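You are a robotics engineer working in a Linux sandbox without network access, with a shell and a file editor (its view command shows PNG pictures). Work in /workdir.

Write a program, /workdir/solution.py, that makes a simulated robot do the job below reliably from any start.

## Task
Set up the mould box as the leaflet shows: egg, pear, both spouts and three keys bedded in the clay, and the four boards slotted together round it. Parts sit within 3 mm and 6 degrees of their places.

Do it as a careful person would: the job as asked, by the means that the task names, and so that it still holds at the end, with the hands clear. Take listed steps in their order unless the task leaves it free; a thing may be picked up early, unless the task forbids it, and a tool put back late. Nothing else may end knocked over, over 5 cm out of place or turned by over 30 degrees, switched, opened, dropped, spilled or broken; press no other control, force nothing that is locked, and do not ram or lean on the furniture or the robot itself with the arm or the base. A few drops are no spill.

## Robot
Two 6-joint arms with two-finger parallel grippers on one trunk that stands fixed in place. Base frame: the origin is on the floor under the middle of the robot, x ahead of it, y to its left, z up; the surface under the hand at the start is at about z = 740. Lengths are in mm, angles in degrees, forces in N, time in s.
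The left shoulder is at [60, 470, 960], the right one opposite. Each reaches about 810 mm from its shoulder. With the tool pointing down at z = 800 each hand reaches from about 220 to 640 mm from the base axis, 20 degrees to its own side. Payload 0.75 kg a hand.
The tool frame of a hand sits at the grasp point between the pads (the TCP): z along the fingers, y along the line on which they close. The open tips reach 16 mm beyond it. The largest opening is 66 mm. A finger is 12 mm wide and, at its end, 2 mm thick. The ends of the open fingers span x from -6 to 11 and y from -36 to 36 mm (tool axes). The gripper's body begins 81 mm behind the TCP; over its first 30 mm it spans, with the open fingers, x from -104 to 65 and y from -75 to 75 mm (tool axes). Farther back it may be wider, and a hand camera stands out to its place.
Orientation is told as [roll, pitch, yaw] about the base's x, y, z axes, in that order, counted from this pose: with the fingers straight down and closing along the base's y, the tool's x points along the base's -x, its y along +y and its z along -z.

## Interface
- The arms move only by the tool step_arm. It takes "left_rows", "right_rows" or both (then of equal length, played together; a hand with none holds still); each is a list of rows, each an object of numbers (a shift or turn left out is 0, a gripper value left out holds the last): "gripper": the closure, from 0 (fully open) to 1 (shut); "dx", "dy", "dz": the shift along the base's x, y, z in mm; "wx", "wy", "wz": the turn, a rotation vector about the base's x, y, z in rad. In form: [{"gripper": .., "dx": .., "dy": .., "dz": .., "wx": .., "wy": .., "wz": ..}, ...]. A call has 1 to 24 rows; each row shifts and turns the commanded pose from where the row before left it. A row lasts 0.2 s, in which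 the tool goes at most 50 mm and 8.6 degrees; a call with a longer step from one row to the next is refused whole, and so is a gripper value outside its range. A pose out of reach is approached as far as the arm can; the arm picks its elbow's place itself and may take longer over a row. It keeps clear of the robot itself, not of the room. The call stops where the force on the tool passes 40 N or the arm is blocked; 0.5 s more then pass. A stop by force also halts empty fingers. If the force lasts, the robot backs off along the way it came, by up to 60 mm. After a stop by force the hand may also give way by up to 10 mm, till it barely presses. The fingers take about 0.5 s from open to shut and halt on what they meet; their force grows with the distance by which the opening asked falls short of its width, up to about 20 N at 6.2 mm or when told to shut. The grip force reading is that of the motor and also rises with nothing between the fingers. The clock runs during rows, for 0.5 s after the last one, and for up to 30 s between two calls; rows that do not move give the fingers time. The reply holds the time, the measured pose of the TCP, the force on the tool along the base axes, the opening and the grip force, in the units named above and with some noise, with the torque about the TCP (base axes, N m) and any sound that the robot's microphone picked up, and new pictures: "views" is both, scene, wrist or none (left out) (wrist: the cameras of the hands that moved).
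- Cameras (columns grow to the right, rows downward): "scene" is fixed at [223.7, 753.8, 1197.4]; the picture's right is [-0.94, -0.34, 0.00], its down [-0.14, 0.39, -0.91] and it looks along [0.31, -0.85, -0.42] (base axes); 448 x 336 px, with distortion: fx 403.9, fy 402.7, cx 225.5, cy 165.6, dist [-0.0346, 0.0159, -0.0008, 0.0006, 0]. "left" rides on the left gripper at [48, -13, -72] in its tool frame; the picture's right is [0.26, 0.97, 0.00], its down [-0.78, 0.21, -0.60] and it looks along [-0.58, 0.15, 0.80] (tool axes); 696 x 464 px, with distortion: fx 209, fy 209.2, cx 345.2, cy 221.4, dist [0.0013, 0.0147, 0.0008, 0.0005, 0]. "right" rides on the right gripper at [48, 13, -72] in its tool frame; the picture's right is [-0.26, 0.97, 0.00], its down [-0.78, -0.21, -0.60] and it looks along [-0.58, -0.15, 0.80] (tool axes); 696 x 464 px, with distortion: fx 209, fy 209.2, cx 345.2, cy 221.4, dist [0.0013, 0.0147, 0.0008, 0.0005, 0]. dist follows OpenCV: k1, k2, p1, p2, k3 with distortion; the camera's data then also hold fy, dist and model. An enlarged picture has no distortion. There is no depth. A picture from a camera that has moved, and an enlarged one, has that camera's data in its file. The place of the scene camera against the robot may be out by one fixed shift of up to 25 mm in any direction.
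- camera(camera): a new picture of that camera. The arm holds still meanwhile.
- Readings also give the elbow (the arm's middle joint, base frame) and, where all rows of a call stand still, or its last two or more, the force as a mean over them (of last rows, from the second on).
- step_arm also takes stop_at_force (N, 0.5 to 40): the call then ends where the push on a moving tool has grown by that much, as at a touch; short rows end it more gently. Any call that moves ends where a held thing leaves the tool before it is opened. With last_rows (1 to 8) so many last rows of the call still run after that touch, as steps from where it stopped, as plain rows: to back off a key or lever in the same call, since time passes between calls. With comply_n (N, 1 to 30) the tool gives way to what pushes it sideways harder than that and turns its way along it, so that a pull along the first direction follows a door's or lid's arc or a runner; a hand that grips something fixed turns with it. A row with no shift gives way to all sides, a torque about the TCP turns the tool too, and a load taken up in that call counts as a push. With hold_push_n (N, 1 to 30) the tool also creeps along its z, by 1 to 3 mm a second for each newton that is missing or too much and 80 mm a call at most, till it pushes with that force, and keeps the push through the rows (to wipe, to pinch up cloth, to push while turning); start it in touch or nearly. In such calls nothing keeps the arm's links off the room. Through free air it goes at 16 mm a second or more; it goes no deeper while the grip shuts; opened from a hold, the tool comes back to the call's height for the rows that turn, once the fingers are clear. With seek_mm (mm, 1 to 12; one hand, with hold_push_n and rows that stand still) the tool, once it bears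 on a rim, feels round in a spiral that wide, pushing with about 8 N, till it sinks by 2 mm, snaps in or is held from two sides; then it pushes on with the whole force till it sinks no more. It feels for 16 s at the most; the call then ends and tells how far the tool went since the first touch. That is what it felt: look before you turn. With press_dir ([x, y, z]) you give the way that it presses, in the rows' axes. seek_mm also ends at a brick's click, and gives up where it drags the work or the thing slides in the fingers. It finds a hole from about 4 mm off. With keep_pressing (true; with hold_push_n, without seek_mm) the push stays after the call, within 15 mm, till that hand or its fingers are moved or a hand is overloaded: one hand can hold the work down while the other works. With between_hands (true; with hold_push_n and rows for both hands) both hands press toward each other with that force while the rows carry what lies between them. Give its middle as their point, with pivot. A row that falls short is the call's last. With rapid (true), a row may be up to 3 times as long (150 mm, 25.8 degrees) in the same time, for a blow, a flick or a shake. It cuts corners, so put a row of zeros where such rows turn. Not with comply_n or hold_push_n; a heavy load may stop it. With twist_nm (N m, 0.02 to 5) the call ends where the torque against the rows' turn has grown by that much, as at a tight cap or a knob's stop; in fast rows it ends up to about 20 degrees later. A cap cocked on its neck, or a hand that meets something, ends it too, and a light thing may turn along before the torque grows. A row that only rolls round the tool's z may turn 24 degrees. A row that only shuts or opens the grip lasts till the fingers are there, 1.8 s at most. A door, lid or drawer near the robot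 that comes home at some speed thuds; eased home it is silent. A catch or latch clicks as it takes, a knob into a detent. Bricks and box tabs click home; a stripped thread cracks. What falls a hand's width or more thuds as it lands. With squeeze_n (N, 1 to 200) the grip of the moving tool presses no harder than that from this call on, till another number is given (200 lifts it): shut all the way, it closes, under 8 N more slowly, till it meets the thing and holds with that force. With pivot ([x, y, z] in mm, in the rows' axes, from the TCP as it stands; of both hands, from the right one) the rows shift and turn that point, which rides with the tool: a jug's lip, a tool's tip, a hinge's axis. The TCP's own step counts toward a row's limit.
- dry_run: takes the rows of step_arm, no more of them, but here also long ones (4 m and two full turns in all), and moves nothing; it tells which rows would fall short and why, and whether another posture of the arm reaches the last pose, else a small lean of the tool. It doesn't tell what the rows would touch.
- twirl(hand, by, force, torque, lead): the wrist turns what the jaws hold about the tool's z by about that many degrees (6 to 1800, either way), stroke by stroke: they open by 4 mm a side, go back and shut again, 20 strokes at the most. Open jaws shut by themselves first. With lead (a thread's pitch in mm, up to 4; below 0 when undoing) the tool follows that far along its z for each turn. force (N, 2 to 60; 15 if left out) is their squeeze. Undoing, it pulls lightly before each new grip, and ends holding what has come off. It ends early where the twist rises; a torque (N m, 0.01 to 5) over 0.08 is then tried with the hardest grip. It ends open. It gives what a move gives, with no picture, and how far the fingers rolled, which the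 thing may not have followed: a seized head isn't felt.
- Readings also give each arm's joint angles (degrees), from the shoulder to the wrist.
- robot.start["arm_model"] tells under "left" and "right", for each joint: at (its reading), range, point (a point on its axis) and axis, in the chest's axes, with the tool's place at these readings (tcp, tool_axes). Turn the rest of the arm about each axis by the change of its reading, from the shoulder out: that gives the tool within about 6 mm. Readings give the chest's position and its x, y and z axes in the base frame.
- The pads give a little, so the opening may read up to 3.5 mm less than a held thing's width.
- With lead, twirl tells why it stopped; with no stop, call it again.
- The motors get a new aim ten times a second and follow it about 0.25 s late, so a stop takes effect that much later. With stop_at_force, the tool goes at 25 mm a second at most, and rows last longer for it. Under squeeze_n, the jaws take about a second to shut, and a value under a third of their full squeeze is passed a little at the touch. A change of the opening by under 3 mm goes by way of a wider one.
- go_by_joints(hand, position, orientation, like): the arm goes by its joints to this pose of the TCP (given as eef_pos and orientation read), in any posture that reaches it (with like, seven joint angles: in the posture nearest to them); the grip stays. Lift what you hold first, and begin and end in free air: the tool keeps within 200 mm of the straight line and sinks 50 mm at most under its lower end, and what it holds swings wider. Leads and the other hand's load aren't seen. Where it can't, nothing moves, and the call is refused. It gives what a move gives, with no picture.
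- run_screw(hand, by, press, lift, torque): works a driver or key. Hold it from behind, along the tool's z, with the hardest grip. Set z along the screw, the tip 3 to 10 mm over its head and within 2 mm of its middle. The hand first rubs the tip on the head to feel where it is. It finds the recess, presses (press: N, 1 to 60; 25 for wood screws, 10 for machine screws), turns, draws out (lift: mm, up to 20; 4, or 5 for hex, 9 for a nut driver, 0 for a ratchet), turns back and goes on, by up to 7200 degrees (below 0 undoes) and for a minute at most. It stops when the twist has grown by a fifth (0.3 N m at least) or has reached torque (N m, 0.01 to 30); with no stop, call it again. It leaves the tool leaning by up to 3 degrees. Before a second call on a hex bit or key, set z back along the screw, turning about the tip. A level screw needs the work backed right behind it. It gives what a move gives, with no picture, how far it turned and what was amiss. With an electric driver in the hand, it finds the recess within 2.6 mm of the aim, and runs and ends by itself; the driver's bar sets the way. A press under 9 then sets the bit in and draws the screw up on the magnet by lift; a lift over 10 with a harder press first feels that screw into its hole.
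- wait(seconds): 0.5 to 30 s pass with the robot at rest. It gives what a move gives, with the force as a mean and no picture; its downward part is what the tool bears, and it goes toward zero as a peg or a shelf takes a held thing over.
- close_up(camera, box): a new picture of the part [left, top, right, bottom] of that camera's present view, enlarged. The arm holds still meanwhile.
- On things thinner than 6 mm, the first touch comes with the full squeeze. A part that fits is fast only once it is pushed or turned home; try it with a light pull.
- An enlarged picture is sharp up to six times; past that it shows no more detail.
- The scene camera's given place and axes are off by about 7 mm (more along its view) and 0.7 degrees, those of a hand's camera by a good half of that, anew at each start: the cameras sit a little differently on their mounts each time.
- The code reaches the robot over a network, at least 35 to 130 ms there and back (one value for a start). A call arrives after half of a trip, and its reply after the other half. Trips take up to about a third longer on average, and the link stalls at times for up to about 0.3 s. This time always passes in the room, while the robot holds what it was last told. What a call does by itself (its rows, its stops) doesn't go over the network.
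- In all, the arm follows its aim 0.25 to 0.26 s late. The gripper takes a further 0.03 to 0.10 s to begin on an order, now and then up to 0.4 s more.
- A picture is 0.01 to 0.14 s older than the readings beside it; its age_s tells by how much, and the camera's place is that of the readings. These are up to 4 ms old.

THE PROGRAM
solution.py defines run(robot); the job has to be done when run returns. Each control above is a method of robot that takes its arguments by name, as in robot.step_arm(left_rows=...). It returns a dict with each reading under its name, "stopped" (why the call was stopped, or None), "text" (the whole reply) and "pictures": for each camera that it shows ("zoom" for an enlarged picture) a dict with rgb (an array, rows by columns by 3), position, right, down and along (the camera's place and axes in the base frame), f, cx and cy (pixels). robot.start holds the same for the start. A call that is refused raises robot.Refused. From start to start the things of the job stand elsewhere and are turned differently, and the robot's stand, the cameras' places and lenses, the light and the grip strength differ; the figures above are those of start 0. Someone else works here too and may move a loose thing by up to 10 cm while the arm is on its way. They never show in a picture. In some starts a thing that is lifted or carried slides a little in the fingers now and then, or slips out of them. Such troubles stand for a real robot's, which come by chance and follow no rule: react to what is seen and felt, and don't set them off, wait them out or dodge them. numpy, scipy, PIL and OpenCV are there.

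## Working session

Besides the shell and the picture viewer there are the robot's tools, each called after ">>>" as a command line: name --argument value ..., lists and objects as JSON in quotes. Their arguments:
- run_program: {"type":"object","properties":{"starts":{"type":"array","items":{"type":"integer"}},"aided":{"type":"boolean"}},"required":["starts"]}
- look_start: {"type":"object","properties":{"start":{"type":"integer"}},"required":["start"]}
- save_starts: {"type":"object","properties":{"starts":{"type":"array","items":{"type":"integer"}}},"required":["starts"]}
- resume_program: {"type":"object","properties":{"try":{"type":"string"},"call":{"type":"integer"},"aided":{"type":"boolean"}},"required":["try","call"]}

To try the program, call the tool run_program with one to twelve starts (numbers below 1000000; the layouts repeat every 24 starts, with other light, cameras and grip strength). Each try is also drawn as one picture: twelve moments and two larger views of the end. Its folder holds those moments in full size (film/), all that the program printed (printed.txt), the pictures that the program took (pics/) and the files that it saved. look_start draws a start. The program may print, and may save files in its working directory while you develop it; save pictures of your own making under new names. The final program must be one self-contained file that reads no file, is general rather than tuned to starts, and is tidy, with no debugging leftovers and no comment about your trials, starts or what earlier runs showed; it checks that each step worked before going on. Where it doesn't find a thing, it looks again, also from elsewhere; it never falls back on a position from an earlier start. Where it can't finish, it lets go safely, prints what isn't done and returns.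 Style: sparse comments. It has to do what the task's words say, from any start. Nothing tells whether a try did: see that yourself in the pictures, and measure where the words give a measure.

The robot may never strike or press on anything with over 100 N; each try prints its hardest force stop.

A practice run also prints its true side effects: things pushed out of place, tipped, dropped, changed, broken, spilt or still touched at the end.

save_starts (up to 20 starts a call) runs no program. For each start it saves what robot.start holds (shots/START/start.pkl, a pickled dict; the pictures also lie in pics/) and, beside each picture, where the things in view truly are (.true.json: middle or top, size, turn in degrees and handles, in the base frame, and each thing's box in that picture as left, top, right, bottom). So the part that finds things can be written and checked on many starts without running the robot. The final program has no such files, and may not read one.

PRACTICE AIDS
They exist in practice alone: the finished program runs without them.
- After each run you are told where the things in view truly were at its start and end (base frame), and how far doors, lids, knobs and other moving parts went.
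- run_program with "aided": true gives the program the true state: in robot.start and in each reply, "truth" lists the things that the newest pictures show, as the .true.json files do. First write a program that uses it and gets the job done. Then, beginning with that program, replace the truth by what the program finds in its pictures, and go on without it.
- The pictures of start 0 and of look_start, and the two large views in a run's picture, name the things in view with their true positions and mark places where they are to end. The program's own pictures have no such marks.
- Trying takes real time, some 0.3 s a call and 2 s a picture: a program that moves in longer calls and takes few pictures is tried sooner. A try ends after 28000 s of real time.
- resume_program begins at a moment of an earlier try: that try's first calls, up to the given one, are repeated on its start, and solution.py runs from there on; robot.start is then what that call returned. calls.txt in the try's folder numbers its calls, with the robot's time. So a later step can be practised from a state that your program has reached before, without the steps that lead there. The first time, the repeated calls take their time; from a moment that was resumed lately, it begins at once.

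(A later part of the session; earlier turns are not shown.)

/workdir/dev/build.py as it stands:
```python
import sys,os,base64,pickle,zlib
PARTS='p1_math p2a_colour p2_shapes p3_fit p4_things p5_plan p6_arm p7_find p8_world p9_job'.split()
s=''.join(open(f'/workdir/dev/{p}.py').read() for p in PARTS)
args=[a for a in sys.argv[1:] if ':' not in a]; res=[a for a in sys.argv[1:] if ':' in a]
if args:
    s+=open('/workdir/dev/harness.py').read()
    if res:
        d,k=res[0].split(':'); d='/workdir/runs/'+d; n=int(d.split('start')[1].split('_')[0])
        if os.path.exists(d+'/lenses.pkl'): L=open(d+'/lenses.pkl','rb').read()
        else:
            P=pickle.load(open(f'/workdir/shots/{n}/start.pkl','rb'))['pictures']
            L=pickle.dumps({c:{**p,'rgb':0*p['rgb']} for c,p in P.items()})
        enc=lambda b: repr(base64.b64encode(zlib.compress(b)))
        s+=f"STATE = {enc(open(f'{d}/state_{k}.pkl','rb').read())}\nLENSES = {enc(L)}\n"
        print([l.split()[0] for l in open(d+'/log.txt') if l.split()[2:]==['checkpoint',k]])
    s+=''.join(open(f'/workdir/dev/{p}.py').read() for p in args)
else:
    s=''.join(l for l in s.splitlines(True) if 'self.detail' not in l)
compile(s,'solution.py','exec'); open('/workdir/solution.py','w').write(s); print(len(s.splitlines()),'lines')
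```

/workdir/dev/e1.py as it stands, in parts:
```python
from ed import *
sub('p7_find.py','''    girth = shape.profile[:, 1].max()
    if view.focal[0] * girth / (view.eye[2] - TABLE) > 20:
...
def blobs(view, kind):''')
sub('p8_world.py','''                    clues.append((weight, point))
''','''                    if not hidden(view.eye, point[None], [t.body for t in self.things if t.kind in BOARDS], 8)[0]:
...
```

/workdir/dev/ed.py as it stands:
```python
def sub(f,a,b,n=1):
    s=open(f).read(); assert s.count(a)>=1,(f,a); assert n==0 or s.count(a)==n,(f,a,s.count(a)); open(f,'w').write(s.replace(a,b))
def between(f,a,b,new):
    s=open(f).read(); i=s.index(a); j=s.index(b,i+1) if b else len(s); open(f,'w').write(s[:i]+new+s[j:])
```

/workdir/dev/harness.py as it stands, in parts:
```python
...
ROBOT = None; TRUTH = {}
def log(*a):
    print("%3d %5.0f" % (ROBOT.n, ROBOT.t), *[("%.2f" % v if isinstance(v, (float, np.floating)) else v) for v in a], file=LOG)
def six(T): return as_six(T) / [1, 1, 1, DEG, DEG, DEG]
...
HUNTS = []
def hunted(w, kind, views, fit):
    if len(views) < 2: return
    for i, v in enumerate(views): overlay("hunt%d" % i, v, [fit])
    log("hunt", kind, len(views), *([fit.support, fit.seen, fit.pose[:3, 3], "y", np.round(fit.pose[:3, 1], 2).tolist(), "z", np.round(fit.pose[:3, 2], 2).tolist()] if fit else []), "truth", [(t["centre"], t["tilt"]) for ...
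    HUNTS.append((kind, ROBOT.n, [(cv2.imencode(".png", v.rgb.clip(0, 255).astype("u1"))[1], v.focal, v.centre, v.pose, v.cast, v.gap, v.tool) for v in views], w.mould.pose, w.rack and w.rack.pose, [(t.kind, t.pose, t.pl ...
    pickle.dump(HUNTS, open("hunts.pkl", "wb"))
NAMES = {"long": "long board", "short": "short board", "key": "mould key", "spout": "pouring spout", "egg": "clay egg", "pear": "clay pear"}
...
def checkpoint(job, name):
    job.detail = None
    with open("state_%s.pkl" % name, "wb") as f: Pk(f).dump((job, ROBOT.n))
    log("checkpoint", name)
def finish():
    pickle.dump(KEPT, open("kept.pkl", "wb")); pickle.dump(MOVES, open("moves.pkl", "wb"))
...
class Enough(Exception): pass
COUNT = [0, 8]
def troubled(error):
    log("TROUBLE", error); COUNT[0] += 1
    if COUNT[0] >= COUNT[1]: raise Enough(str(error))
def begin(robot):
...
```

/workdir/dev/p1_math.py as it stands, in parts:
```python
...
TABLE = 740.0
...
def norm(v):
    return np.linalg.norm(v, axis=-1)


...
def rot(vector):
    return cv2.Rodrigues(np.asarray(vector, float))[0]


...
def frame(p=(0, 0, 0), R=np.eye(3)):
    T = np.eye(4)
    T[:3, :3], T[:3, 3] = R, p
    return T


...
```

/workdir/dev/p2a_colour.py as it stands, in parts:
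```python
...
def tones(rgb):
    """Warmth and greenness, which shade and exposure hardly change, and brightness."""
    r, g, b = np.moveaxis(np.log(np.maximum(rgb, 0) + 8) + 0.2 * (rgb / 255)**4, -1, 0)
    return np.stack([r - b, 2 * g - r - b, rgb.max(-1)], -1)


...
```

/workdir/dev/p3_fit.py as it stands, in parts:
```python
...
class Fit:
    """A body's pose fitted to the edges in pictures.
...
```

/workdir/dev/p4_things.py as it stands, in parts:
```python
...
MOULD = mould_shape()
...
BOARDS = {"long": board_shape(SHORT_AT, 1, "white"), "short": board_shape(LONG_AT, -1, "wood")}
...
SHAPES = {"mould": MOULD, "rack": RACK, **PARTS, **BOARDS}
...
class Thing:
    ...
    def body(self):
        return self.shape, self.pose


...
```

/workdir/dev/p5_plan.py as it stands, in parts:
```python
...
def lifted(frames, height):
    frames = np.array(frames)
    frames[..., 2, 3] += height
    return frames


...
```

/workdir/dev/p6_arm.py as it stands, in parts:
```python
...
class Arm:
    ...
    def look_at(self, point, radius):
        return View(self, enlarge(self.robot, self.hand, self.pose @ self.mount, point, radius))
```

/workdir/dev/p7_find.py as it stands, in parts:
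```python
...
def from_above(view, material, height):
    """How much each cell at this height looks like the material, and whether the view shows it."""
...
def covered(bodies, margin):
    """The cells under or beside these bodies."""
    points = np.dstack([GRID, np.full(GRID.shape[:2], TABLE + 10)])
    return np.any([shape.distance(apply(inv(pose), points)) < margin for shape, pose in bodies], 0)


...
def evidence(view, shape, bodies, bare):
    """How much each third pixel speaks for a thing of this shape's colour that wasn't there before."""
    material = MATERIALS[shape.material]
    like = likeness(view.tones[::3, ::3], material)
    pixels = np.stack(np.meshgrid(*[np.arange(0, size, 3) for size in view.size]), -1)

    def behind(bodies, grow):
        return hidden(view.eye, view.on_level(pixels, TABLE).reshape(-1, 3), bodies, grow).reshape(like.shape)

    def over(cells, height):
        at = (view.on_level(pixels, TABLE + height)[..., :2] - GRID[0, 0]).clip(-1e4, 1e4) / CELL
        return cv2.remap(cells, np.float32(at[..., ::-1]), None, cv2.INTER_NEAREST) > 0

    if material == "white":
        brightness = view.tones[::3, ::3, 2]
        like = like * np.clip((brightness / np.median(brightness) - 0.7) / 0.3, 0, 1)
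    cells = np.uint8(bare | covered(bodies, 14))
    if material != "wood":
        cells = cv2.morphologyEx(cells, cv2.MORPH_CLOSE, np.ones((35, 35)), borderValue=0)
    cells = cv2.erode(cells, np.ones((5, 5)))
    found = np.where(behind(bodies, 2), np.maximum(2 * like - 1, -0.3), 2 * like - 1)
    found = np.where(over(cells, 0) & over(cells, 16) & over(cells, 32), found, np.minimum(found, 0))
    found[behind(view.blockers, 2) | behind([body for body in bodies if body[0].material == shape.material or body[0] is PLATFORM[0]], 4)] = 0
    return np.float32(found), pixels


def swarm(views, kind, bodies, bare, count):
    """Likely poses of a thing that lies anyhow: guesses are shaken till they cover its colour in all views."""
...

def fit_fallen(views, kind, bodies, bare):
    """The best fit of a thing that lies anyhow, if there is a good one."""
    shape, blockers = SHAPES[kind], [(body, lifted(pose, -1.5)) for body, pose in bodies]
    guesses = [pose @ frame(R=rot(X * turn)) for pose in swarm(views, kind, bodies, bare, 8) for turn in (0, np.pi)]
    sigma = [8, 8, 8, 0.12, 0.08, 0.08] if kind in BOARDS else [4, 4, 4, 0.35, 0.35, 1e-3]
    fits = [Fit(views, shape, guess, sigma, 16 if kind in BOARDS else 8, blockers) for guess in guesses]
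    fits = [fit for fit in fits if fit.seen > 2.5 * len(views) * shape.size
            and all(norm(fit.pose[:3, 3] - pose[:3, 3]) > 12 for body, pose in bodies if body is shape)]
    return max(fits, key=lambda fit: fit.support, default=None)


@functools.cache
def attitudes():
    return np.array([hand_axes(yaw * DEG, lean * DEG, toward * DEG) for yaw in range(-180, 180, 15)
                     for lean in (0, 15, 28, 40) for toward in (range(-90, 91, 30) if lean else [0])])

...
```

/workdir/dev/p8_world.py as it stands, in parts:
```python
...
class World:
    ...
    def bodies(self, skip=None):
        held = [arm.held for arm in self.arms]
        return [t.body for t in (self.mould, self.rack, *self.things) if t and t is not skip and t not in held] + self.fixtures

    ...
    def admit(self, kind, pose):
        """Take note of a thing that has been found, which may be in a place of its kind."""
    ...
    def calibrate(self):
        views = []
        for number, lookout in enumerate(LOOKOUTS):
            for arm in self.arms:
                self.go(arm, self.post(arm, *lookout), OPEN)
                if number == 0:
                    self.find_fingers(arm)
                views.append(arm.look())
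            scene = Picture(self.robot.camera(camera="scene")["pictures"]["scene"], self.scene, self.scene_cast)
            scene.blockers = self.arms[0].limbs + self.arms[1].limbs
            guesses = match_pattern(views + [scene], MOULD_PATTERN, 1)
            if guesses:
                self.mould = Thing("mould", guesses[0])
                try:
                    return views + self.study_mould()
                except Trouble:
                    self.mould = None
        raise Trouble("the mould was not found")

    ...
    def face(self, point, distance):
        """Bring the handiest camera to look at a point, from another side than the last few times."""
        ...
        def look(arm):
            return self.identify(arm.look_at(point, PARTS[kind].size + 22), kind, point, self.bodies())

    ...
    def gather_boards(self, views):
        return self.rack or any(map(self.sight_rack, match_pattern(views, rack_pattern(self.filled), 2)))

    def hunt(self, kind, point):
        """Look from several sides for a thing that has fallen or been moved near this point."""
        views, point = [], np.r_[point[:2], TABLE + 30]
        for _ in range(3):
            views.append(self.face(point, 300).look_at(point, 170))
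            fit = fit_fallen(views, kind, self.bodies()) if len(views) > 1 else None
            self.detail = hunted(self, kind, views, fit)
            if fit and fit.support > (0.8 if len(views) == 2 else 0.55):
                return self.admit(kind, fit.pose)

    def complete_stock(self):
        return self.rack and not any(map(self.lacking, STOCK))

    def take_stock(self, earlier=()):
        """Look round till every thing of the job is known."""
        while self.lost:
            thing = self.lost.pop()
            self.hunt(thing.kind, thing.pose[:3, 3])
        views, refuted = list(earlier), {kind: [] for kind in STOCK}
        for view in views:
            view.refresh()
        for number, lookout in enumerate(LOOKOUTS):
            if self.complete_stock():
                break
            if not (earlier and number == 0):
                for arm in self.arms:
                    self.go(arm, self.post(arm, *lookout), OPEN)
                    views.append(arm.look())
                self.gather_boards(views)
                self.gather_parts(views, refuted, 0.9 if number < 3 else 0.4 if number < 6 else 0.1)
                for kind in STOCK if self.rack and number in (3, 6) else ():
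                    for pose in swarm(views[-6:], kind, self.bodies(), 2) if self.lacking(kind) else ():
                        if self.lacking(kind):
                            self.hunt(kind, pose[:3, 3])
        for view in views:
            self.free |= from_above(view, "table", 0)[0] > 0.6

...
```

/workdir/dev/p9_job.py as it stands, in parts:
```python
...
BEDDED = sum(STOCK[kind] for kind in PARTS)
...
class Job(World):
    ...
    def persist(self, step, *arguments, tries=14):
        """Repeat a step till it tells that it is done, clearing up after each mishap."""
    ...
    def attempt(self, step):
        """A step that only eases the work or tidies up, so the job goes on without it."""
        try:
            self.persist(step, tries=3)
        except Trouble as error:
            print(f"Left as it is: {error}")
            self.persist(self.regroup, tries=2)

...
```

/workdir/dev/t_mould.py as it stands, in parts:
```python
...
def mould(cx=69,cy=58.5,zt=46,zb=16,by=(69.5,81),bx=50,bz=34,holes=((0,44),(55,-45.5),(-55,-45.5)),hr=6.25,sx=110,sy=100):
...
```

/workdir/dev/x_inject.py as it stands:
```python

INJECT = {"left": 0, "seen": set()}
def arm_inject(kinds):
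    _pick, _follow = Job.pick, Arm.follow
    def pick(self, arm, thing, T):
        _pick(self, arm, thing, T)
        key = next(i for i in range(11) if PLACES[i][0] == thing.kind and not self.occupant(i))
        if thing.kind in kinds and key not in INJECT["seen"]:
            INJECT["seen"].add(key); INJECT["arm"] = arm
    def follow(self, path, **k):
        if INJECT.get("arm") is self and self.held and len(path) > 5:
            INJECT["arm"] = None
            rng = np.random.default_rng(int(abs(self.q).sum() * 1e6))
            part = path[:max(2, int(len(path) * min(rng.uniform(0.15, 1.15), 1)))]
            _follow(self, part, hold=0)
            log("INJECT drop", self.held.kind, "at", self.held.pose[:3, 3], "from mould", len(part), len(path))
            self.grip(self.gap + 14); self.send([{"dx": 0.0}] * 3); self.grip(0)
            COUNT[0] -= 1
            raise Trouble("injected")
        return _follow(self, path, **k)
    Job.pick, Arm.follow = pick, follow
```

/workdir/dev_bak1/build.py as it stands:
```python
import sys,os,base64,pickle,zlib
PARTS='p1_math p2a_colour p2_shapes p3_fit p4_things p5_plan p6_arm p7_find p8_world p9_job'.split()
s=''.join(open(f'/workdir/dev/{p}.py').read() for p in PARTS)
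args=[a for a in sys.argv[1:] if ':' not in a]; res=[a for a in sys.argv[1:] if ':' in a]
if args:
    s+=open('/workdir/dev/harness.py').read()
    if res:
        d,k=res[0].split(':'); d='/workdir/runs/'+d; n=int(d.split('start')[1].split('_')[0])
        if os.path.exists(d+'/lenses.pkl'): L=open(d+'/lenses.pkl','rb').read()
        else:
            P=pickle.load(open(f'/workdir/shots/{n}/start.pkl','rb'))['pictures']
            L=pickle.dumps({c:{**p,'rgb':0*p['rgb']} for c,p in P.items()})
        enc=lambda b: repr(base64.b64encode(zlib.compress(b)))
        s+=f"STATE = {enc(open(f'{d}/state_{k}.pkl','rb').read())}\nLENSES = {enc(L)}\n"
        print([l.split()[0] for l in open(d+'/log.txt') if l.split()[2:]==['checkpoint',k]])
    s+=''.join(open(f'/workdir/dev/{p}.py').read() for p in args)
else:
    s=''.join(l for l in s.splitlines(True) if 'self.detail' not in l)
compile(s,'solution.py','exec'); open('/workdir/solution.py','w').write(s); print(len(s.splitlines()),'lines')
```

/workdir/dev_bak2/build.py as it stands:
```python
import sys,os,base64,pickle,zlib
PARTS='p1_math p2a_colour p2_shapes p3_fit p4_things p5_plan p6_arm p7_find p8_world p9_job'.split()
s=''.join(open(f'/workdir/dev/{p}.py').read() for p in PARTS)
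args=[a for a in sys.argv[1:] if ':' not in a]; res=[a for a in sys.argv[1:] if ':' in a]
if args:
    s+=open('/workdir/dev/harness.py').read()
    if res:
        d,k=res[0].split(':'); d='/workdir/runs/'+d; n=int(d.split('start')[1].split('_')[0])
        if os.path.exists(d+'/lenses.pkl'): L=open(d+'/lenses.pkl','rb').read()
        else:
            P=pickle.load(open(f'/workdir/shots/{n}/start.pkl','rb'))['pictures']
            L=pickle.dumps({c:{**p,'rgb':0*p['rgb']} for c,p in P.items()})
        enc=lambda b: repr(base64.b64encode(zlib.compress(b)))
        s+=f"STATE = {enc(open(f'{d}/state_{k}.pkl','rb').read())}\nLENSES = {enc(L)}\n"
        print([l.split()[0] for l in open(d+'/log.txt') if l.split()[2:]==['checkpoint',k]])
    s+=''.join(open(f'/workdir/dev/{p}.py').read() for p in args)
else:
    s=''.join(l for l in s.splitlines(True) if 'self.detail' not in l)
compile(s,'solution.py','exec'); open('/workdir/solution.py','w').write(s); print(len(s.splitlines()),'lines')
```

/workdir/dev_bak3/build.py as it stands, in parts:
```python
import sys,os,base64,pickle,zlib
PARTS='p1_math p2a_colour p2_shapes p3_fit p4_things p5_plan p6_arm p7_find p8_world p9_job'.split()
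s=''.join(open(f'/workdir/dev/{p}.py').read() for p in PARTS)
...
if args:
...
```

View /workdir/v/a.png

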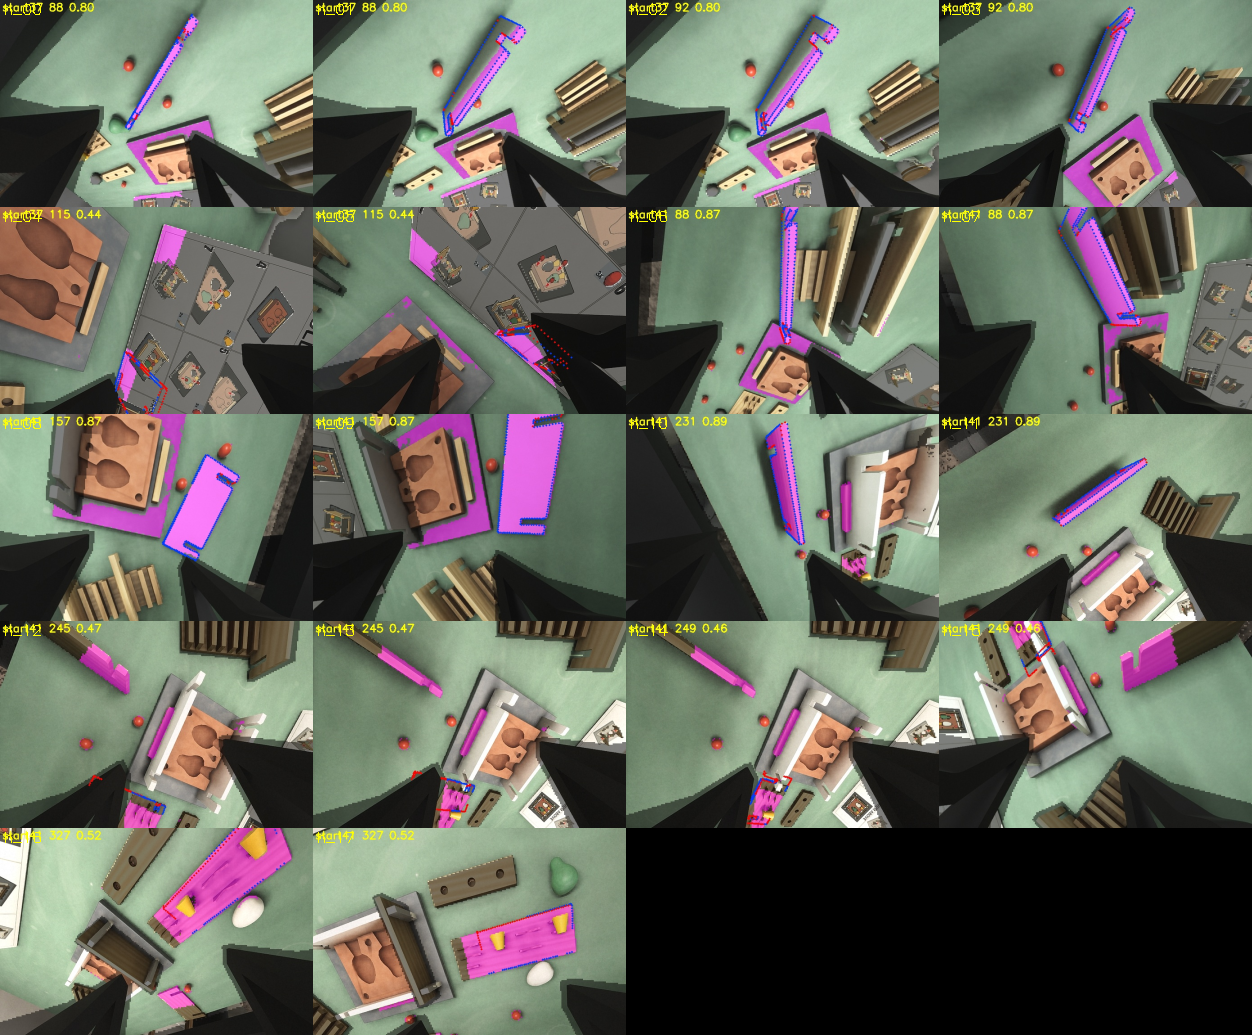

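```bash
cd /workdir/dev; cat > /tmp/e.py <<'EOF'
from ed import *
between('p7_find.py','    if material == "white":\n        brightness','    if material != "wood":','''    known, brightness = behind(bodies, 2), view.tones[::3, ::3, 2]
    slate = behind([body for body in bodies if body[0] is MOULD], 5) & (like > 0.5)
    if material == "white" and slate.any():
        like[slate] *= np.clip((brightness[slate] / np.percentile(brightness[slate], 45) - 1.12) / 0.2, 0, 1)
    cells = np.uint8(bare | covered([body for body in bodies if body[0].material is not None], 14))
''')
sub('p7_find.py','np.where(behind(bodies, 2), np.maximum','np.where(known, np.maximum')
between('p7_find.py','def fit_fallen(','@functools.cache\ndef attitudes','''def fit_fallen(views, kind, bodies, bare):
    """The best fit of a thing that lies anyhow. The views don't quite agree, so each is asked for its support alone."""
    shape, blockers = SHAPES[kind], [(body, lifted(pose, -1.5)) for body, pose in bodies]
    guesses = [pose @ frame(R=rot(X * turn)) for pose in swarm(views, kind, bodies, bare, 6) for turn in (0, np.pi)]
    sigma = [8, 8, 8, 0.12, 0.08, 0.08] if kind in BOARDS else [4, 4, 4, 0.35, 0.35, 1e-3]
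    fits = [Fit(views, shape, guess, sigma, 16 if kind in BOARDS else 8, blockers) for guess in guesses]
    fits = [fit for fit in fits if fit.seen > 2.5 * len(views) * shape.size
            and all(norm(fit.pose[:3, 3] - pose[:3, 3]) > 12 for body, pose in bodies if body is shape)]
    for fit in fits:
        alone = [Fit([view], shape, fit.pose, [2, 2, 2, 0.01, 0.01, 0.01], 5, blockers) for view in views]
        fit.support = np.average([each.support for each in alone], weights=[each.seen + 1 for each in alone])
    return max(fits, key=lambda fit: fit.support, default=None)


''')
between('p8_world.py','    def hunt(','    def complete_stock','''    def hunt(self, kind, point):
        """Look from several sides for a thing that has fallen or been moved near this point."""
        wide, near, point = [], [], np.r_[point[:2], TABLE + 30]
        while len(wide) < min(len(near) + 2, 4):
            arm = self.face(point, 300 if kind in BOARDS else 250)
            wide.append(arm.look())
            for pose in swarm(wide[-2:], kind, self.bodies(), self.free, 1):
                point = pose[:3, 3]
                near.append(arm.look_at(point, SHAPES[kind].size + 40))
                fit = fit_fallen(near[-2:], kind, self.bodies(), self.free) if len(near) > 1 else None
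                self.detail = hunted(self, kind, near[-2:], fit, wide[-2:])
                if fit and fit.support > 0.8 - 0.1 * (len(wide) - 2):
                    return self.admit(kind, fit.pose)

''')
sub('p8_world.py','swarm(views[-6:], kind, self.bodies(), 2)','swarm(views[-6:], kind, self.bodies(), self.free, 2)')
sub('p8_world.py','''                    views.append(arm.look())
                self.gather_boards(views)''','''                    views.append(arm.look())
                for view in views if earlier else views[-2:]:
                    self.free |= from_above(view, "table", 0)[0] > 0.6
                self.gather_boards(views)''')
sub('p8_world.py','''        for view in views:
            self.free |= from_above(view, "table", 0)[0] > 0.6

''','''
''')
sub('harness.py','def hunted(w, kind, views, fit):\n    if len(views) < 2: return','def hunted(w, kind, views, fit, wide):\n    if len(views) < 2: return log("hunt first", kind)\n    pack = lambda views: [(cv2.imencode(".png", v.rgb.clip(0, 255).astype("u1"))[1], v.focal, v.centre, v.pose, v.cast, v.gap, v.tool) for v in views]')
sub('harness.py','HUNTS.append((kind, ROBOT.n, [(cv2.imencode(".png", v.rgb.clip(0, 255).astype("u1"))[1], v.focal, v.centre, v.pose, v.cast, v.gap, v.tool) for v in views],','HUNTS.append((kind, ROBOT.n, pack(views),')
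sub('harness.py','TRUTH.get("mould board")))\n    pickle','TRUTH.get("mould board"), pack(wide)))\n    pickle')
sub('harness.py','''    if COUNT[0] >= COUNT[1]: raise Enough(str(error))''','''    SAID.append(str(error))
    if COUNT[0] >= COUNT[1] or SAID[-2:] == [str(error)] * 2 and "not found" in str(error): raise Enough(str(error))''')
sub('harness.py','COUNT = [0, 8]','COUNT = [0, 8]; SAID = []')
EOF
PYTHONPATH=. python3 /tmp/e.py; sed -n '/def take_stock/,/# Close looks/p' p8_world.py; cat x_all.py; python3 t_hunt.py 029_start37:88,92,115 029_start41:88,157,231,245,249,327
```

```text
    def take_stock(self, earlier=()):
        """Look round till every thing of the job is known."""
        while self.lost:
            thing = self.lost.pop()
            self.hunt(thing.kind, thing.pose[:3, 3])
        views, refuted = list(earlier), {kind: [] for kind in STOCK}
        for view in views:
            view.refresh()
        for number, lookout in enumerate(LOOKOUTS):
            if self.complete_stock():
                break
            if not (earlier and number == 0):
                for arm in self.arms:
                    self.go(arm, self.post(arm, *lookout), OPEN)
                    views.append(arm.look())
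                for view in views if earlier else views[-2:]:
                    self.free |= from_above(view, "table", 0)[0] > 0.6
                self.gather_boards(views)
                self.gather_parts(views, refuted, 0.9 if number < 3 else 0.4 if number < 6 else 0.1)
                for kind in STOCK if self.rack and number in (3, 6) else ():
                    for pose in swarm(views[-6:], kind, self.bodies(), self.free, 2) if self.lacking(kind) else ():
                        if self.lacking(kind):
                            self.hunt(kind, pose[:3, 3])

    # Close looks


def run(robot):
    job = begin(robot); t0 = _time.process_time()
    try:
        try: job.work()
        except (Trouble, robot.Refused) as e: print("gave up:", e)
        job.stand_down()
        missing = [kind for index, (kind, _) in enumerate(PLACES) if not (job.occupant(index) and job.occupant(index).seated)]
        print("MISSING" if missing else "DONE", missing)
    except Enough as e: print("enough:", e)
    finally:
        print(ROBOT.n, ROBOT.t, ROBOT.pics, "cpu", round(_time.process_time() - t0)); finish()
029_start37 88 long 2 (np.float64(0.86), 1223, array([323.7,  -4. , 782.8]), array([0.87, 0.49, 0.01]), array([-0.01, -0.  ,  1.  ])) [([327.0, -7.0, 780.0], 0), ([554.0, 218.0, 788.0], 0)] 4.3
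029_start37 92 long 3 (np.float64(0.86), 1950, array([323.3,  -4.1, 782.3]), array([0.87, 0.49, 0.  ]), array([-0.  , -0.01,  1.  ])) [([327.0, -7.0, 780.0], 0), ([554.0, 218.0, 788.0], 0)] 6.3
029_start37 115 long 3 (np.float64(0.51), 952, array([ 678.6, -161.9,  844. ]), array([0.94, 0.08, 0.32]), array([ 0.13, -0.98, -0.15])) [([327.0, -7.0, 780.0], 0), ([554.0, 218.0, 788.0], 0)] 6.1
029_start41 88 long 2 (np.float64(0.87), 1436, array([406.4, 117.5, 788.6]), array([ 0.87,  0.5 , -0.06]), array([0.01, 0.11, 0.99])) [([400.0, 115.0, 789.0], 6), ([501.0, 175.0, 788.0], 0)] 4.7
029_start41 157 long 2 (np.float64(0.85), 1485, array([356.7, -38.4, 746.8]), array([ 0.01, -0.  , -1.  ]), array([-0.98,  0.22, -0.01])) [([351.0, -43.0, 744.0], 90), ([588.0, -71.0, 798.0], 0)] 4.2
029_start41 231 short 2 (np.float64(0.93), 974, array([329.2,  -1.7, 782.7]), array([-1.  ,  0.01, -0.  ]), array([-0.  ,  0.01,  1.  ])) [([323.0, -4.0, 780.0], 0), ([541.0, 198.0, 788.0], 0)] 5.2
029_start41 245 short 2 (np.float64(0.87), 730, array([287.6, -23.4, 779.4]), array([ 0.1 ,  0.99, -0.01]), array([-0.  , -0.01, -1.  ])) [([282.0, -27.0, 780.0], 180), ([541.0, 198.0, 788.0], 0)] 6.2
029_start41 249 short 3 (np.float64(0.89), 1243, array([287.6, -23.4, 779.5]), array([-0.1 , -0.99,  0.01]), array([-0.  , -0.01, -1.  ])) [([282.0, -27.0, 780.0], 180), ([541.0, 198.0, 788.0], 0)] 6.0
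029_start41 327 short 3 (np.float64(0.87), 1343, array([284.7, -73. , 746.8]), array([ 0.  ,  0.01, -1.  ]), array([0.11, 0.99, 0.01])) [([277.0, -79.0, 744.0], 90), ([528.0, -148.0, 798.0], 1)] 6.6
```

```bash
cd /workdir; cat > dev/x_drops.py <<'EOF'

def run(robot):
    job = begin(robot); arm_inject(PARTS); COUNT[1] = 7
    try:
        if not job.mould: job.take_stock(job.calibrate()); checkpoint(job, "a")
        job.attempt(job.draw_mould); log("mould now", six(job.mould.pose))
        job.persist(job.complete, BEDDED, tries=3)
        print("DONE")
    except (Enough, Trouble) as e: print("enough:", e)
    finally: print(ROBOT.n, ROBOT.t); finish()
EOF
sed -i 's/if INJECT.get("arm") is self and self.held and len(path) > 5:/if INJECT.get("arm") is self and self.held and len(path) > 5 and "gap" in k:/' dev/x_inject.py; python3 dev/build.py x_inject x_drops
```

```text
2362 lines
```

>>> run_program --starts '[25,30,46,3]' --aided true

```text
start 25: the program ran to its end; ended at 1102 s after 587 calls; force stops 0; side effects: none; picture: runs/030_start25/film.png
truly, at the start (base frame, mm): mould board middle [552.0, -1.0, 763.0], turned 10.0 degrees; clay egg middle [383.0, -418.0, 759.0], turned -84.0 degrees; pouring spout middle [473.0, -239.0, 774.0], turned -98.0 degrees; clay pear middle [332.0, -150.0, 757.0], turned -146.0 degrees; pouring spout middle [457.0, -348.0, 774.0], turned -98.0 degrees; mould key middle [523.0, -458.0, 753.0], turned 113.0 degrees; mould key middle [552.0, -399.0, 753.0], turned 125.0 degrees; mould key middle [670.0, -228.0, 753.0], turned 128.0 degrees; long board middle [313.0, 254.0, 788.0], turned -98.0 degrees; short board middle [359.0, 248.0, 788.0], turned -98.0 degrees; long board middle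 [404.0, 242.0, 788.0], turned -98.0 degrees; short board middle [450.0, 235.0, 788.0], turned -98.0 degrees; model rest middle [456.0, -262.0, 755.0], turned -98.0 degrees; key block middle [555.0, -235.0, 748.0], turned -90.0 degrees; board rack middle [381.0, 245.0, 754.0], turned -98.0 degrees
truly, at the end (base frame, mm): mould board middle [535.0, 4.0, 763.0], turned 10.0 degrees; clay egg middle [505.0, 2.0, 786.0], turned 11.0 degrees; pouring spout middle [556.0, 52.0, 786.0], turned -172.0 degrees; clay pear middle [564.0, 10.0, 787.0], turned 9.0 degrees; pouring spout middle [497.0, 41.0, 785.0], turned 10.0 degrees; mould key middle [596.0, -29.0, 790.0], turned 46.0 degrees; mould key middle [527.0, 48.0, 790.0], turned 140.0 degrees; mould key middle [489.0, -49.0, 790.0], turned -67.0 degrees; long board middle [313.0, 254.0, 788.0], turned -98.0 degrees; short board middle [359.0, 248.0, 788.0], turned -98.0 degrees; long board middle [404.0, 242.0, 788.0], turned -98.0 degrees; short board middle [450.0, 235.0, 788.0], turned -98.0 degrees; board rack middle [381.0, 245.0, 754.0], turned -98.0 degrees; leaflet middle [814.0, 3.0, 873.0], turned -86.0 degrees; key block middle [555.0, -235.0, 748.0], turned -90.0 degrees; model rest middle [440.0, -231.0, 755.0], turned -93.0 degrees
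Trying again: injected
Trying again: injected
Trying again: no hand can take the pear
Trying again: no hand can take the pear
Trying again: injected
Trying again: the spout is not in the hand
Trying again: the right arm stopped: stopped in row 3 (right hand): the held thing left the tool; the commanded pose is now the measured one
Trying again: injected
Trying again: the key is not where it was
Trying again: injected
Trying again: injected
Trying again: injected
DONE
587 1099.6

start 30: the program ran to its end; ended at 950 s after 542 calls; force stops 0; side effects: none; picture: runs/030_start30/film.png
truly, at the start (base frame, mm): mould board middle [570.0, 29.0, 763.0], turned 177.0 degrees; clay egg middle [626.0, -271.0, 759.0], turned -96.0 degrees; pouring spout middle [478.0, -216.0, 774.0], turned -87.0 degrees; clay pear middle [355.0, -207.0, 757.0], turned 146.0 degrees; pouring spout middle [483.0, -326.0, 774.0], turned -87.0 degrees; mould key middle [623.0, -181.0, 753.0], turned -171.0 degrees; mould key middle [419.0, -435.0, 753.0], turned -175.0 degrees; mould key middle [388.0, -315.0, 753.0], turned 55.0 degrees; long board middle [474.0, 271.0, 788.0], turned -96.0 degrees; short board middle [520.0, 266.0, 788.0], turned -96.0 degrees; long board middle [566.0, 261.0, 788.0], turned -96.0 degrees; short board middle [611.0, 256.0, 788.0], turned -96.0 degrees; model rest middle [466.0, -242.0, 755.0], turned -87.0 degrees; key block middle [555.0, -235.0, 748.0], turned -90.0 degrees; board rack middle [543.0, 263.0, 754.0], turned -96.0 degrees
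truly, at the end (base frame, mm): mould board middle [388.0, 68.0, 763.0], turned 171.0 degrees; clay egg middle [417.0, 61.0, 786.0], turned 173.0 degrees; pouring spout middle [352.0, 31.0, 786.0], turned -9.0 degrees; clay pear middle [359.0, 73.0, 786.0], turned 171.0 degrees; pouring spout middle [412.0, 22.0, 786.0], turned 171.0 degrees; mould key middle [342.0, 120.0, 790.0], turned -34.0 degrees; mould key middle [382.0, 25.0, 790.0], turned 153.0 degrees; mould key middle [448.0, 103.0, 790.0], turned -104.0 degrees; long board middle [474.0, 271.0, 788.0], turned -96.0 degrees; short board middle [520.0, 266.0, 788.0], turned -96.0 degrees; long board middle [566.0, 261.0, 788.0], turned -96.0 degrees; short board middle [611.0, 256.0, 788.0], turned -96.0 degrees; model rest middle [465.0, -242.0, 755.0], turned -88.0 degrees; board rack middle [543.0, 263.0, 754.0], turned -96.0 degrees; key block middle [555.0, -235.0, 748.0], turned -90.0 degrees
Trying again: injected
Trying again: injected
Trying again: injected
Trying again: injected
Trying again: injected
Trying again: injected
Trying again: the key can't be put down as it is held
Trying again: injected
Trying again: the key has moved
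DONE
542 948.4

start 46: the program ran to its end; ended at 818 s after 417 calls; force stops 0; side effects: none; picture: runs/030_start46/film.png
truly, at the start (base frame, mm): mould board middle [541.0, -27.0, 763.0], turned 174.0 degrees; clay egg middle [695.0, -277.0, 759.0], turned 167.0 degrees; pouring spout middle [435.0, -275.0, 774.0], turned -101.0 degrees; clay pear middle [539.0, -367.0, 757.0], turned -177.0 degrees; pouring spout middle [414.0, -383.0, 774.0], turned -101.0 degrees; mould key middle [336.0, -33.0, 753.0], turned -23.0 degrees; mould key middle [448.0, -463.0, 753.0], turned 138.0 degrees; mould key middle [376.0, -114.0, 753.0], turned 47.0 degrees; long board middle [336.0, 260.0, 788.0], turned -97.0 degrees; short board middle [381.0, 255.0, 788.0], turned -97.0 degrees; long board middle [427.0, 249.0, 788.0], turned -97.0 degrees; short board middle [473.0, 244.0, 788.0], turned -97.0 degrees; board rack middle [404.0, 252.0, 754.0], turned -97.0 degrees; model rest middle [417.0, -297.0, 755.0], turned -101.0 degrees
truly, at the end (base frame, mm): mould board middle [491.0, -17.0, 763.0], turned 171.0 degrees; clay egg middle [520.0, -24.0, 786.0], turned -10.0 degrees; pouring spout middle [328.0, 24.0, 753.0], turned -120.0 degrees; clay pear middle [461.0, -13.0, 786.0], turned -9.0 degrees; pouring spout middle [513.0, -64.0, 786.0], turned -7.0 degrees; mould key middle [338.0, -87.0, 753.0], turned -23.0 degrees; mould key middle [448.0, -463.0, 753.0], turned 138.0 degrees; mould key middle [376.0, -114.0, 753.0], turned 47.0 degrees; long board middle [336.0, 260.0, 788.0], turned -97.0 degrees; short board middle [381.0, 255.0, 788.0], turned -97.0 degrees; long board middle [427.0, 249.0, 788.0], turned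 -97.0 degrees; short board middle [473.0, 244.0, 788.0], turned -97.0 degrees; model rest middle [414.0, -299.0, 755.0], turned -101.0 degrees; board rack middle [404.0, 252.0, 754.0], turned -97.0 degrees; key block middle [597.0, -233.0, 748.0], turned -97.0 degrees; plaster tub middle [870.0, 480.0, 805.0], turned -90.0 degrees
Trying again: something is in the way
Trying again: something is in the way
Trying again: injected
Trying again: injected
Trying again: injected
Trying again: injected
Trying again: the spout can't be put down as it is held
Trying again: a spout was not found
Trying again: a spout was not found
enough: a spout was not found
417 818.4

start 3: the program ran to its end; ended at 1092 s after 574 calls; force stops 0; side effects: none; picture: runs/030_start3/film.png
truly, at the start (base frame, mm): mould board middle [523.0, 16.0, 763.0], turned -95.0 degrees; clay egg middle [635.0, -209.0, 759.0], turned -148.0 degrees; pouring spout middle [467.0, -212.0, 774.0], turned -82.0 degrees; clay pear middle [353.0, 61.0, 757.0], turned 64.0 degrees; pouring spout middle [483.0, -320.0, 774.0], turned -82.0 degrees; mould key middle [660.0, -344.0, 753.0], turned -142.0 degrees; mould key middle [411.0, -428.0, 753.0], turned 162.0 degrees; mould key middle [295.0, -254.0, 753.0], turned -18.0 degrees; long board middle [440.0, 297.0, 788.0], turned -104.0 degrees; short board middle [485.0, 286.0, 788.0], turned -104.0 degrees; long board middle [529.0, 275.0, 788.0], turned -104.0 degrees; short board middle [574.0, 264.0, 788.0], turned -104.0 degrees; model rest middle [457.0, -238.0, 755.0], turned -82.0 degrees; key block middle [555.0, -235.0, 748.0], turned -90.0 degrees; board rack middle [507.0, 280.0, 754.0], turned -104.0 degrees
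truly, at the end (base frame, mm): mould board middle [493.0, 24.0, 763.0], turned -95.0 degrees; clay egg middle [499.0, 53.0, 786.0], turned -95.0 degrees; pouring spout middle [542.0, -11.0, 783.0], turned 84.0 degrees; clay pear middle [491.0, -6.0, 786.0], turned -96.0 degrees; pouring spout middle [541.0, 49.0, 785.0], turned -95.0 degrees; mould key middle [536.0, 20.0, 790.0], turned -145.0 degrees; mould key middle [380.0, -231.0, 749.0], turned -119.0 degrees; mould key middle [445.0, -26.0, 790.0], turned -157.0 degrees; long board middle [440.0, 297.0, 788.0], turned -104.0 degrees; short board middle [485.0, 286.0, 788.0], turned -104.0 degrees; long board middle [529.0, 275.0, 788.0], turned -104.0 degrees; short board middle [574.0, 264.0, 788.0], turned -104.0 degrees; model rest middle [458.0, -240.0, 755.0], turned -81.0 degrees; key block middle [559.0, -229.0, 748.0], turned -89.0 degrees
Trying again: injected
Trying again: injected
Trying again: injected
Trying again: injected
Trying again: injected
Trying again: injected
Trying again: the key is not where it was
Trying again: the key can't be put down as it is held
Trying again: the key is not where it was
Trying again: the key is not where it was
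Trying again: the key is not in the hand
Trying again: injected
Trying again: the key has moved
Trying again: the key has moved
enough: the key has moved
574 1091.8
```

```bash
cd /workdir; ./L 030_start25 "plan|TROUBLE|hunt|INJECT|hook|mould now|deliv|set " 0 600 210
```

```text
 52 98 hook left [-1. -0. -0.] 0.71 at [487.1 2.4 785.7] lean 25 to -64 camx 98 [-60.8 13.9 45.7 112.7 109.8 -16.8]
 68 130 mould now [532.2 5.3 740. 0. 0. 11.3]
 68 130 === plan 0 egg right cost 9.41 37 at [ 381.2 -412.6 770.7] lean 39 to -41 camx 12
 80 161 delivery station 0 of 37 raised 12.97 at [500. 1.1 794.6] lean 20 to 58 camx 104
 83 173 INJECT drop egg at [510.8 -27. 876.6] from mould 39 47
 86 177 TROUBLE injected
 90 180 hunt first egg
 93 184 hunt egg 2 0.99 311.20 [507.6 -30.2 806.8] y [0.05, -0.17, 0.98] z [-0.37, 0.91, 0.18] truth [[509.0, -30.0, 805.0], 15)]
 93 184 === plan 0 egg left cost 7.06 1 at [501.7 -25. 818.3] lean 30 to -35 camx 100
105 214 delivery station 0 of 1 raised 7.74 at [500.6 13.4 796.6] lean 34 to -82 camx 101
118 228 set 0 egg None 0.96 off [-0.6 0.5 2.9] turn 8.63 2
122 231 set 0 egg False 0.92 off [-0. -0.1 2.5] turn 7.64 2
122 231 === plan 0 egg left cost 15.25 37 at [501.3 8.6 804.3] lean 21 to -79 camx 106
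130 247 delivery station 0 of 37 raised 3.14 at [500.7 10.9 801.7] lean 28 to -75 camx 100
145 265 set 0 egg True 1.00 off [ 0.1 -0.4 0.7] turn 0.95 2
145 265 === plan 1 pear right cost 10.37 37 at [ 335.9 -159.9 774.4] lean 5 to 165 camx -68
155 291 delivery station 4 of 37 raised 0.00 at [338. 3.9 771.1] lean 4 to 143 camx 32
156 295 INJECT drop pear at [332.5 -5.8 781.7] from mould 16 17
159 299 TROUBLE injected
165 306 hunt first pear
168 310 hunt pear 2 0.98 351.27 [325.7 -3.4 759.5] y [-0.31, 0.76, -0.57] z [0.78, 0.55, 0.31] truth [[327.0, -1.0, 756.0], 23)]
168 310 === plan 1 pear left cost 5.41 1 at [340.7 7.4 772.2] lean 24 to -143 camx -145
180 343 delivery station 0 of 1 raised 8.45 at [557.7 32.6 791.9] lean 43 to -77 camx -82
193 359 set 1 pear None 0.91 off [-0.3 -0.3 1.9] turn 7.58 2
197 362 set 1 pear False 0.88 off [-0.5 -0.1 1.9] turn 7.41 2
197 362 TROUBLE no hand can take the pear
201 368 hunt first pear
206 381 hunt pear 2 0.91 258.70 [561.5 11. 789.4] y [0.98, 0.16, -0.1] z [-0.17, 0.97, -0.15] truth [[564.0, 10.0, 787.0], 13)]
211 397 set 1 pear None 0.88 off [-0.4 0.1 2. ] turn 7.39 2
215 401 set 1 pear False 0.95 off [-0.4 -0.1 1.9] turn 7.55 2
215 401 TROUBLE no hand can take the pear
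219 408 hunt first pear
222 412 hunt pear 2 0.76 328.19 [559.2 11.6 792.4] y [0.72, 0.03, -0.7] z [-0.16, 0.98, -0.13] truth [[564.0, 10.0, 787.0], 13)]
225 420 hunt pear 2 0.70 273.35 [561.1 11.3 789.3] y [0.12, 0.16, 0.98] z [-0.16, 0.98, -0.14] truth [[564.0, 10.0, 787.0], 13)]
232 438 set 1 pear True 0.92 off [ 0.2 -0.8 1.8] turn 5.49 2
232 438 === plan 2 spout right cost 5.73 1 at [ 467.5 -237.8 787.9] lean 20 to -18 camx -7
242 462 delivery station 0 of 1 raised 11.02 at [492. 35.9 795.5] lean 30 to 56 camx 109
243 465 INJECT drop spout at [ 495.6 -178.5 816.1] from mould 12 43
246 469 TROUBLE injected
252 476 hunt first spout
255 479 hunt spout 2 1.00 99.05 [ 501.5 -210.6 758. ] y [-0.57, -0.31, -0.76] z [-0.68, 0.7, 0.22] truth [[503.0, -210.0, 756.0], 80), [458.0, -347.0, 774.0], 2)]
255 479 === plan 2 spout right cost 6.42 1 at [ 452.7 -345.7 787.6] lean 15 to -23 camx -7
264 501 delivery station 0 of 1 raised 12.09 at [491. 36.7 795.3] lean 29 to 39 camx 107
285 532 set 2 spout False 0.98 off [ 0.3 5.3 -2. ] turn 0.58 2
303 562 set 2 spout True 0.96 off [-0.3 -0.6 0.2] turn 0.68 2
303 562 === plan 3 spout right cost 20.60 37 at [ 503.9 -212.9 778.3] lean 6 to 139 camx 134
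311 585 TROUBLE the spout is not in the hand
317 591 hunt first spout
320 595 hunt spout 2 0.62 106.51 [ 492.6 -190.8 763.7] y [0.49, 0.85, 0.2] z [-0.0, 0.24, -0.97] truth [[495.0, -194.0, 756.0], 102), [498.0, 41.0, 786.0], 23)]
323 603 hunt spout 2 0.68 99.00 [ 493.6 -188.9 755.6] y [-0.96, 0.22, -0.17] z [-0.27, -0.62, 0.73] truth [[495.0, -194.0, 756.0], 102), [498.0, 41.0, 786.0], 23)]
326 609 hunt spout 2 0.44 164.15 [ 496.3 -195. 756.1] y [-0.36, -0.85, 0.39] z [0.73, -0.52, -0.45] truth [[495.0, -194.0, 756.0], 102), [498.0, 41.0, 786.0], 23)]
360 680 hunt first spout
363 684 hunt spout 2 0.53 117.20 [ 493.5 -188. 757.4] y [-0.58, 0.67, 0.46] z [-0.2, -0.67, 0.72] truth [[495.0, -194.0, 756.0], 102), [498.0, 41.0, 786.0], 23)]
366 692 hunt spout 2 1.00 110.22 [ 494.7 -193. 758.2] y [-0.84, -0.35, -0.41] z [-0.48, 0.83, 0.29] truth [[495.0, -194.0, 756.0], 102), [498.0, 41.0, 786.0], 23)]
366 692 === plan 3 spout right cost 20.86 37 at [ 493.7 -190.1 779.1] lean 4 to 162 camx -59
374 720 TROUBLE the right arm stopped: stopped in row 3 (right hand): the held thing left the tool; the commanded pose is now the measured one
380 727 hunt first spout
383 732 hunt spout 2 0.91 146.35 [ 485.3 -171.4 757.7] y [-0.6, -0.16, -0.78] z [-0.51, 0.83, 0.22] truth [[486.0, -172.0, 756.0], 102), [498.0, 41.0, 786.0], 23)]
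383 732 === plan 3 spout right cost 15.15 37 at [ 489.2 -170.7 774.9] lean 14 to -142 camx 125
392 762 delivery station 16 of 37 raised 0.00 at [332.6 -2.1 758.5] lean 3 to -27 camx 148
393 766 INJECT drop spout at [329.4 2.6 773.9] from mould 14 14
396 769 TROUBLE injected
402 776 hunt first spout
405 779 hunt spout 2 0.99 235.99 [333.3 6.2 752.8] y [-0.55, -0.42, -0.72] z [-0.76, 0.61, 0.22] truth [[335.0, 8.0, 750.0], 128), [498.0, 41.0, 786.0], 23)]
405 779 === plan 3 spout left cost 2.62 1 at [328.2 9.2 766.9] lean 9 to -14 camx -40
417 812 delivery station 0 of 1 raised 6.69 at [550.7 60.9 797.6] lean 23 to -54 camx -83
440 851 set 3 spout False 0.97 off [-0.1 7.5 -1.6] turn 1.22 2
455 871 set 3 spout True 0.99 off [-0.3 -0.8 0.3] turn 0.24 2
455 871 === plan 4 key right cost 4.06 1 at [ 547.8 -405.3 763.3] lean 35 to 60 camx 60
460 885 TROUBLE the key is not where it was
466 892 hunt first key
469 896 hunt key 2 0.98 158.19 [ 598.4 -472.3 753.9] y [-0.28, 0.96, -0.03] z [0.06, 0.05, 1.0] truth [[523.0, -458.0, 753.0], 0), [597.0, -475.0, 753.0], 0), [670.0, -228.0, 753.0], 0)]
469 896 === plan 4 key right cost 3.82 1 at [ 591.9 -478.8 764.7] lean 30 to 45 camx 44
477 913 delivery station 0 of 1 raised 2.97 at [519.4 41. 799.4] lean 35 to 59 camx 59
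479 920 INJECT drop key at [524.1 48.4 813.7] from mould 26 26
482 923 TROUBLE injected
488 930 hunt first key
493 942 hunt key 2 0.97 161.13 [524.8 48.6 789.8] y [1.0, 0.07, -0.03] z [0.03, 0.04, 1.0] truth [[523.0, -458.0, 753.0], 0), [527.0, 48.0, 790.0], 0), [670.0, -228.0, 753.0], 0)]
497 950 set 4 key True 0.86 off [0.2 1.2 1.1] turn 1.88 2
497 950 === plan 5 key right cost 3.25 1 at [ 662.3 -234.9 763.5] lean 40 to 52 camx 52
507 974 delivery station 0 of 1 raised 0.00 at [587.5 -37.5 801.1] lean 40 to 55 camx 55
508 976 INJECT drop key at [ 650.4 -157.5 801. ] from mould 4 12
511 979 TROUBLE injected
517 986 hunt first key
520 990 hunt key 2 0.84 240.43 [ 630. -157.3 748.8] y [-0.13, 0.92, -0.38] z [-0.99, -0.09, 0.12] truth [[523.0, -458.0, 753.0], 0), [527.0, 48.0, 790.0], 0), [632.0, -159.0, 750.0], 90)]
520 990 === plan 5 key right cost 3.27 1 at [ 529.3 -466.4 763. ] lean 40 to 116 camx 116
528 1010 delivery station 0 of 1 raised 0.00 at [587.4 -37.6 804.3] lean 36 to 53 camx 46
547 1034 set 5 key True 0.90 off [ 0. -0.7 1. ] turn 2.69 2
547 1034 === plan 6 key right cost 5.22 1 at [ 624.5 -158.2 761.7] lean 33 to 7 camx -176
556 1054 delivery station 0 of 1 raised 2.60 at [475.6 -45.3 795.5] lean 50 to -13 camx -14
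558 1063 INJECT drop key at [487.8 -48.9 812.1] from mould 30 30
561 1066 TROUBLE injected
567 1072 hunt first key
570 1076 hunt key 2 1.00 151.00 [487.3 -49.5 792.2] y [0.97, 0.23, -0.03] z [0.03, 0.01, 1.0] truth [[596.0, -29.0, 790.0], 0), [527.0, 48.0, 790.0], 0), [489.0, -49.0, 790.0], 0)]
577 1095 set 6 key True 0.83 off [-0.3 -0.9 0.3] turn 1.34 2
581 1100 set 2 spout True 0.99 off [-0.2 -0.4 0.1] turn 1.05 2
582 1100 set 5 key True 0.79 off [ 0.1 -0.1 1.3] turn 0.44 2
583 1100 set 0 egg True 0.99 off [-0.4 0.7 1. ] turn 1.01 2
584 1100 set 1 pear True 0.91 off [-0.3 0.4 1.6] turn 5.71 2
585 1100 set 3 spout True 0.96 off [-0.3 -0.4 0.2] turn 0.72 2
586 1100 set 4 key True 0.95 off [0. 1.2 1. ] turn 1.78 2
587 1100 set 6 key True 0.80 off [-0.8 0.1 0.4] turn 1.71 2
```

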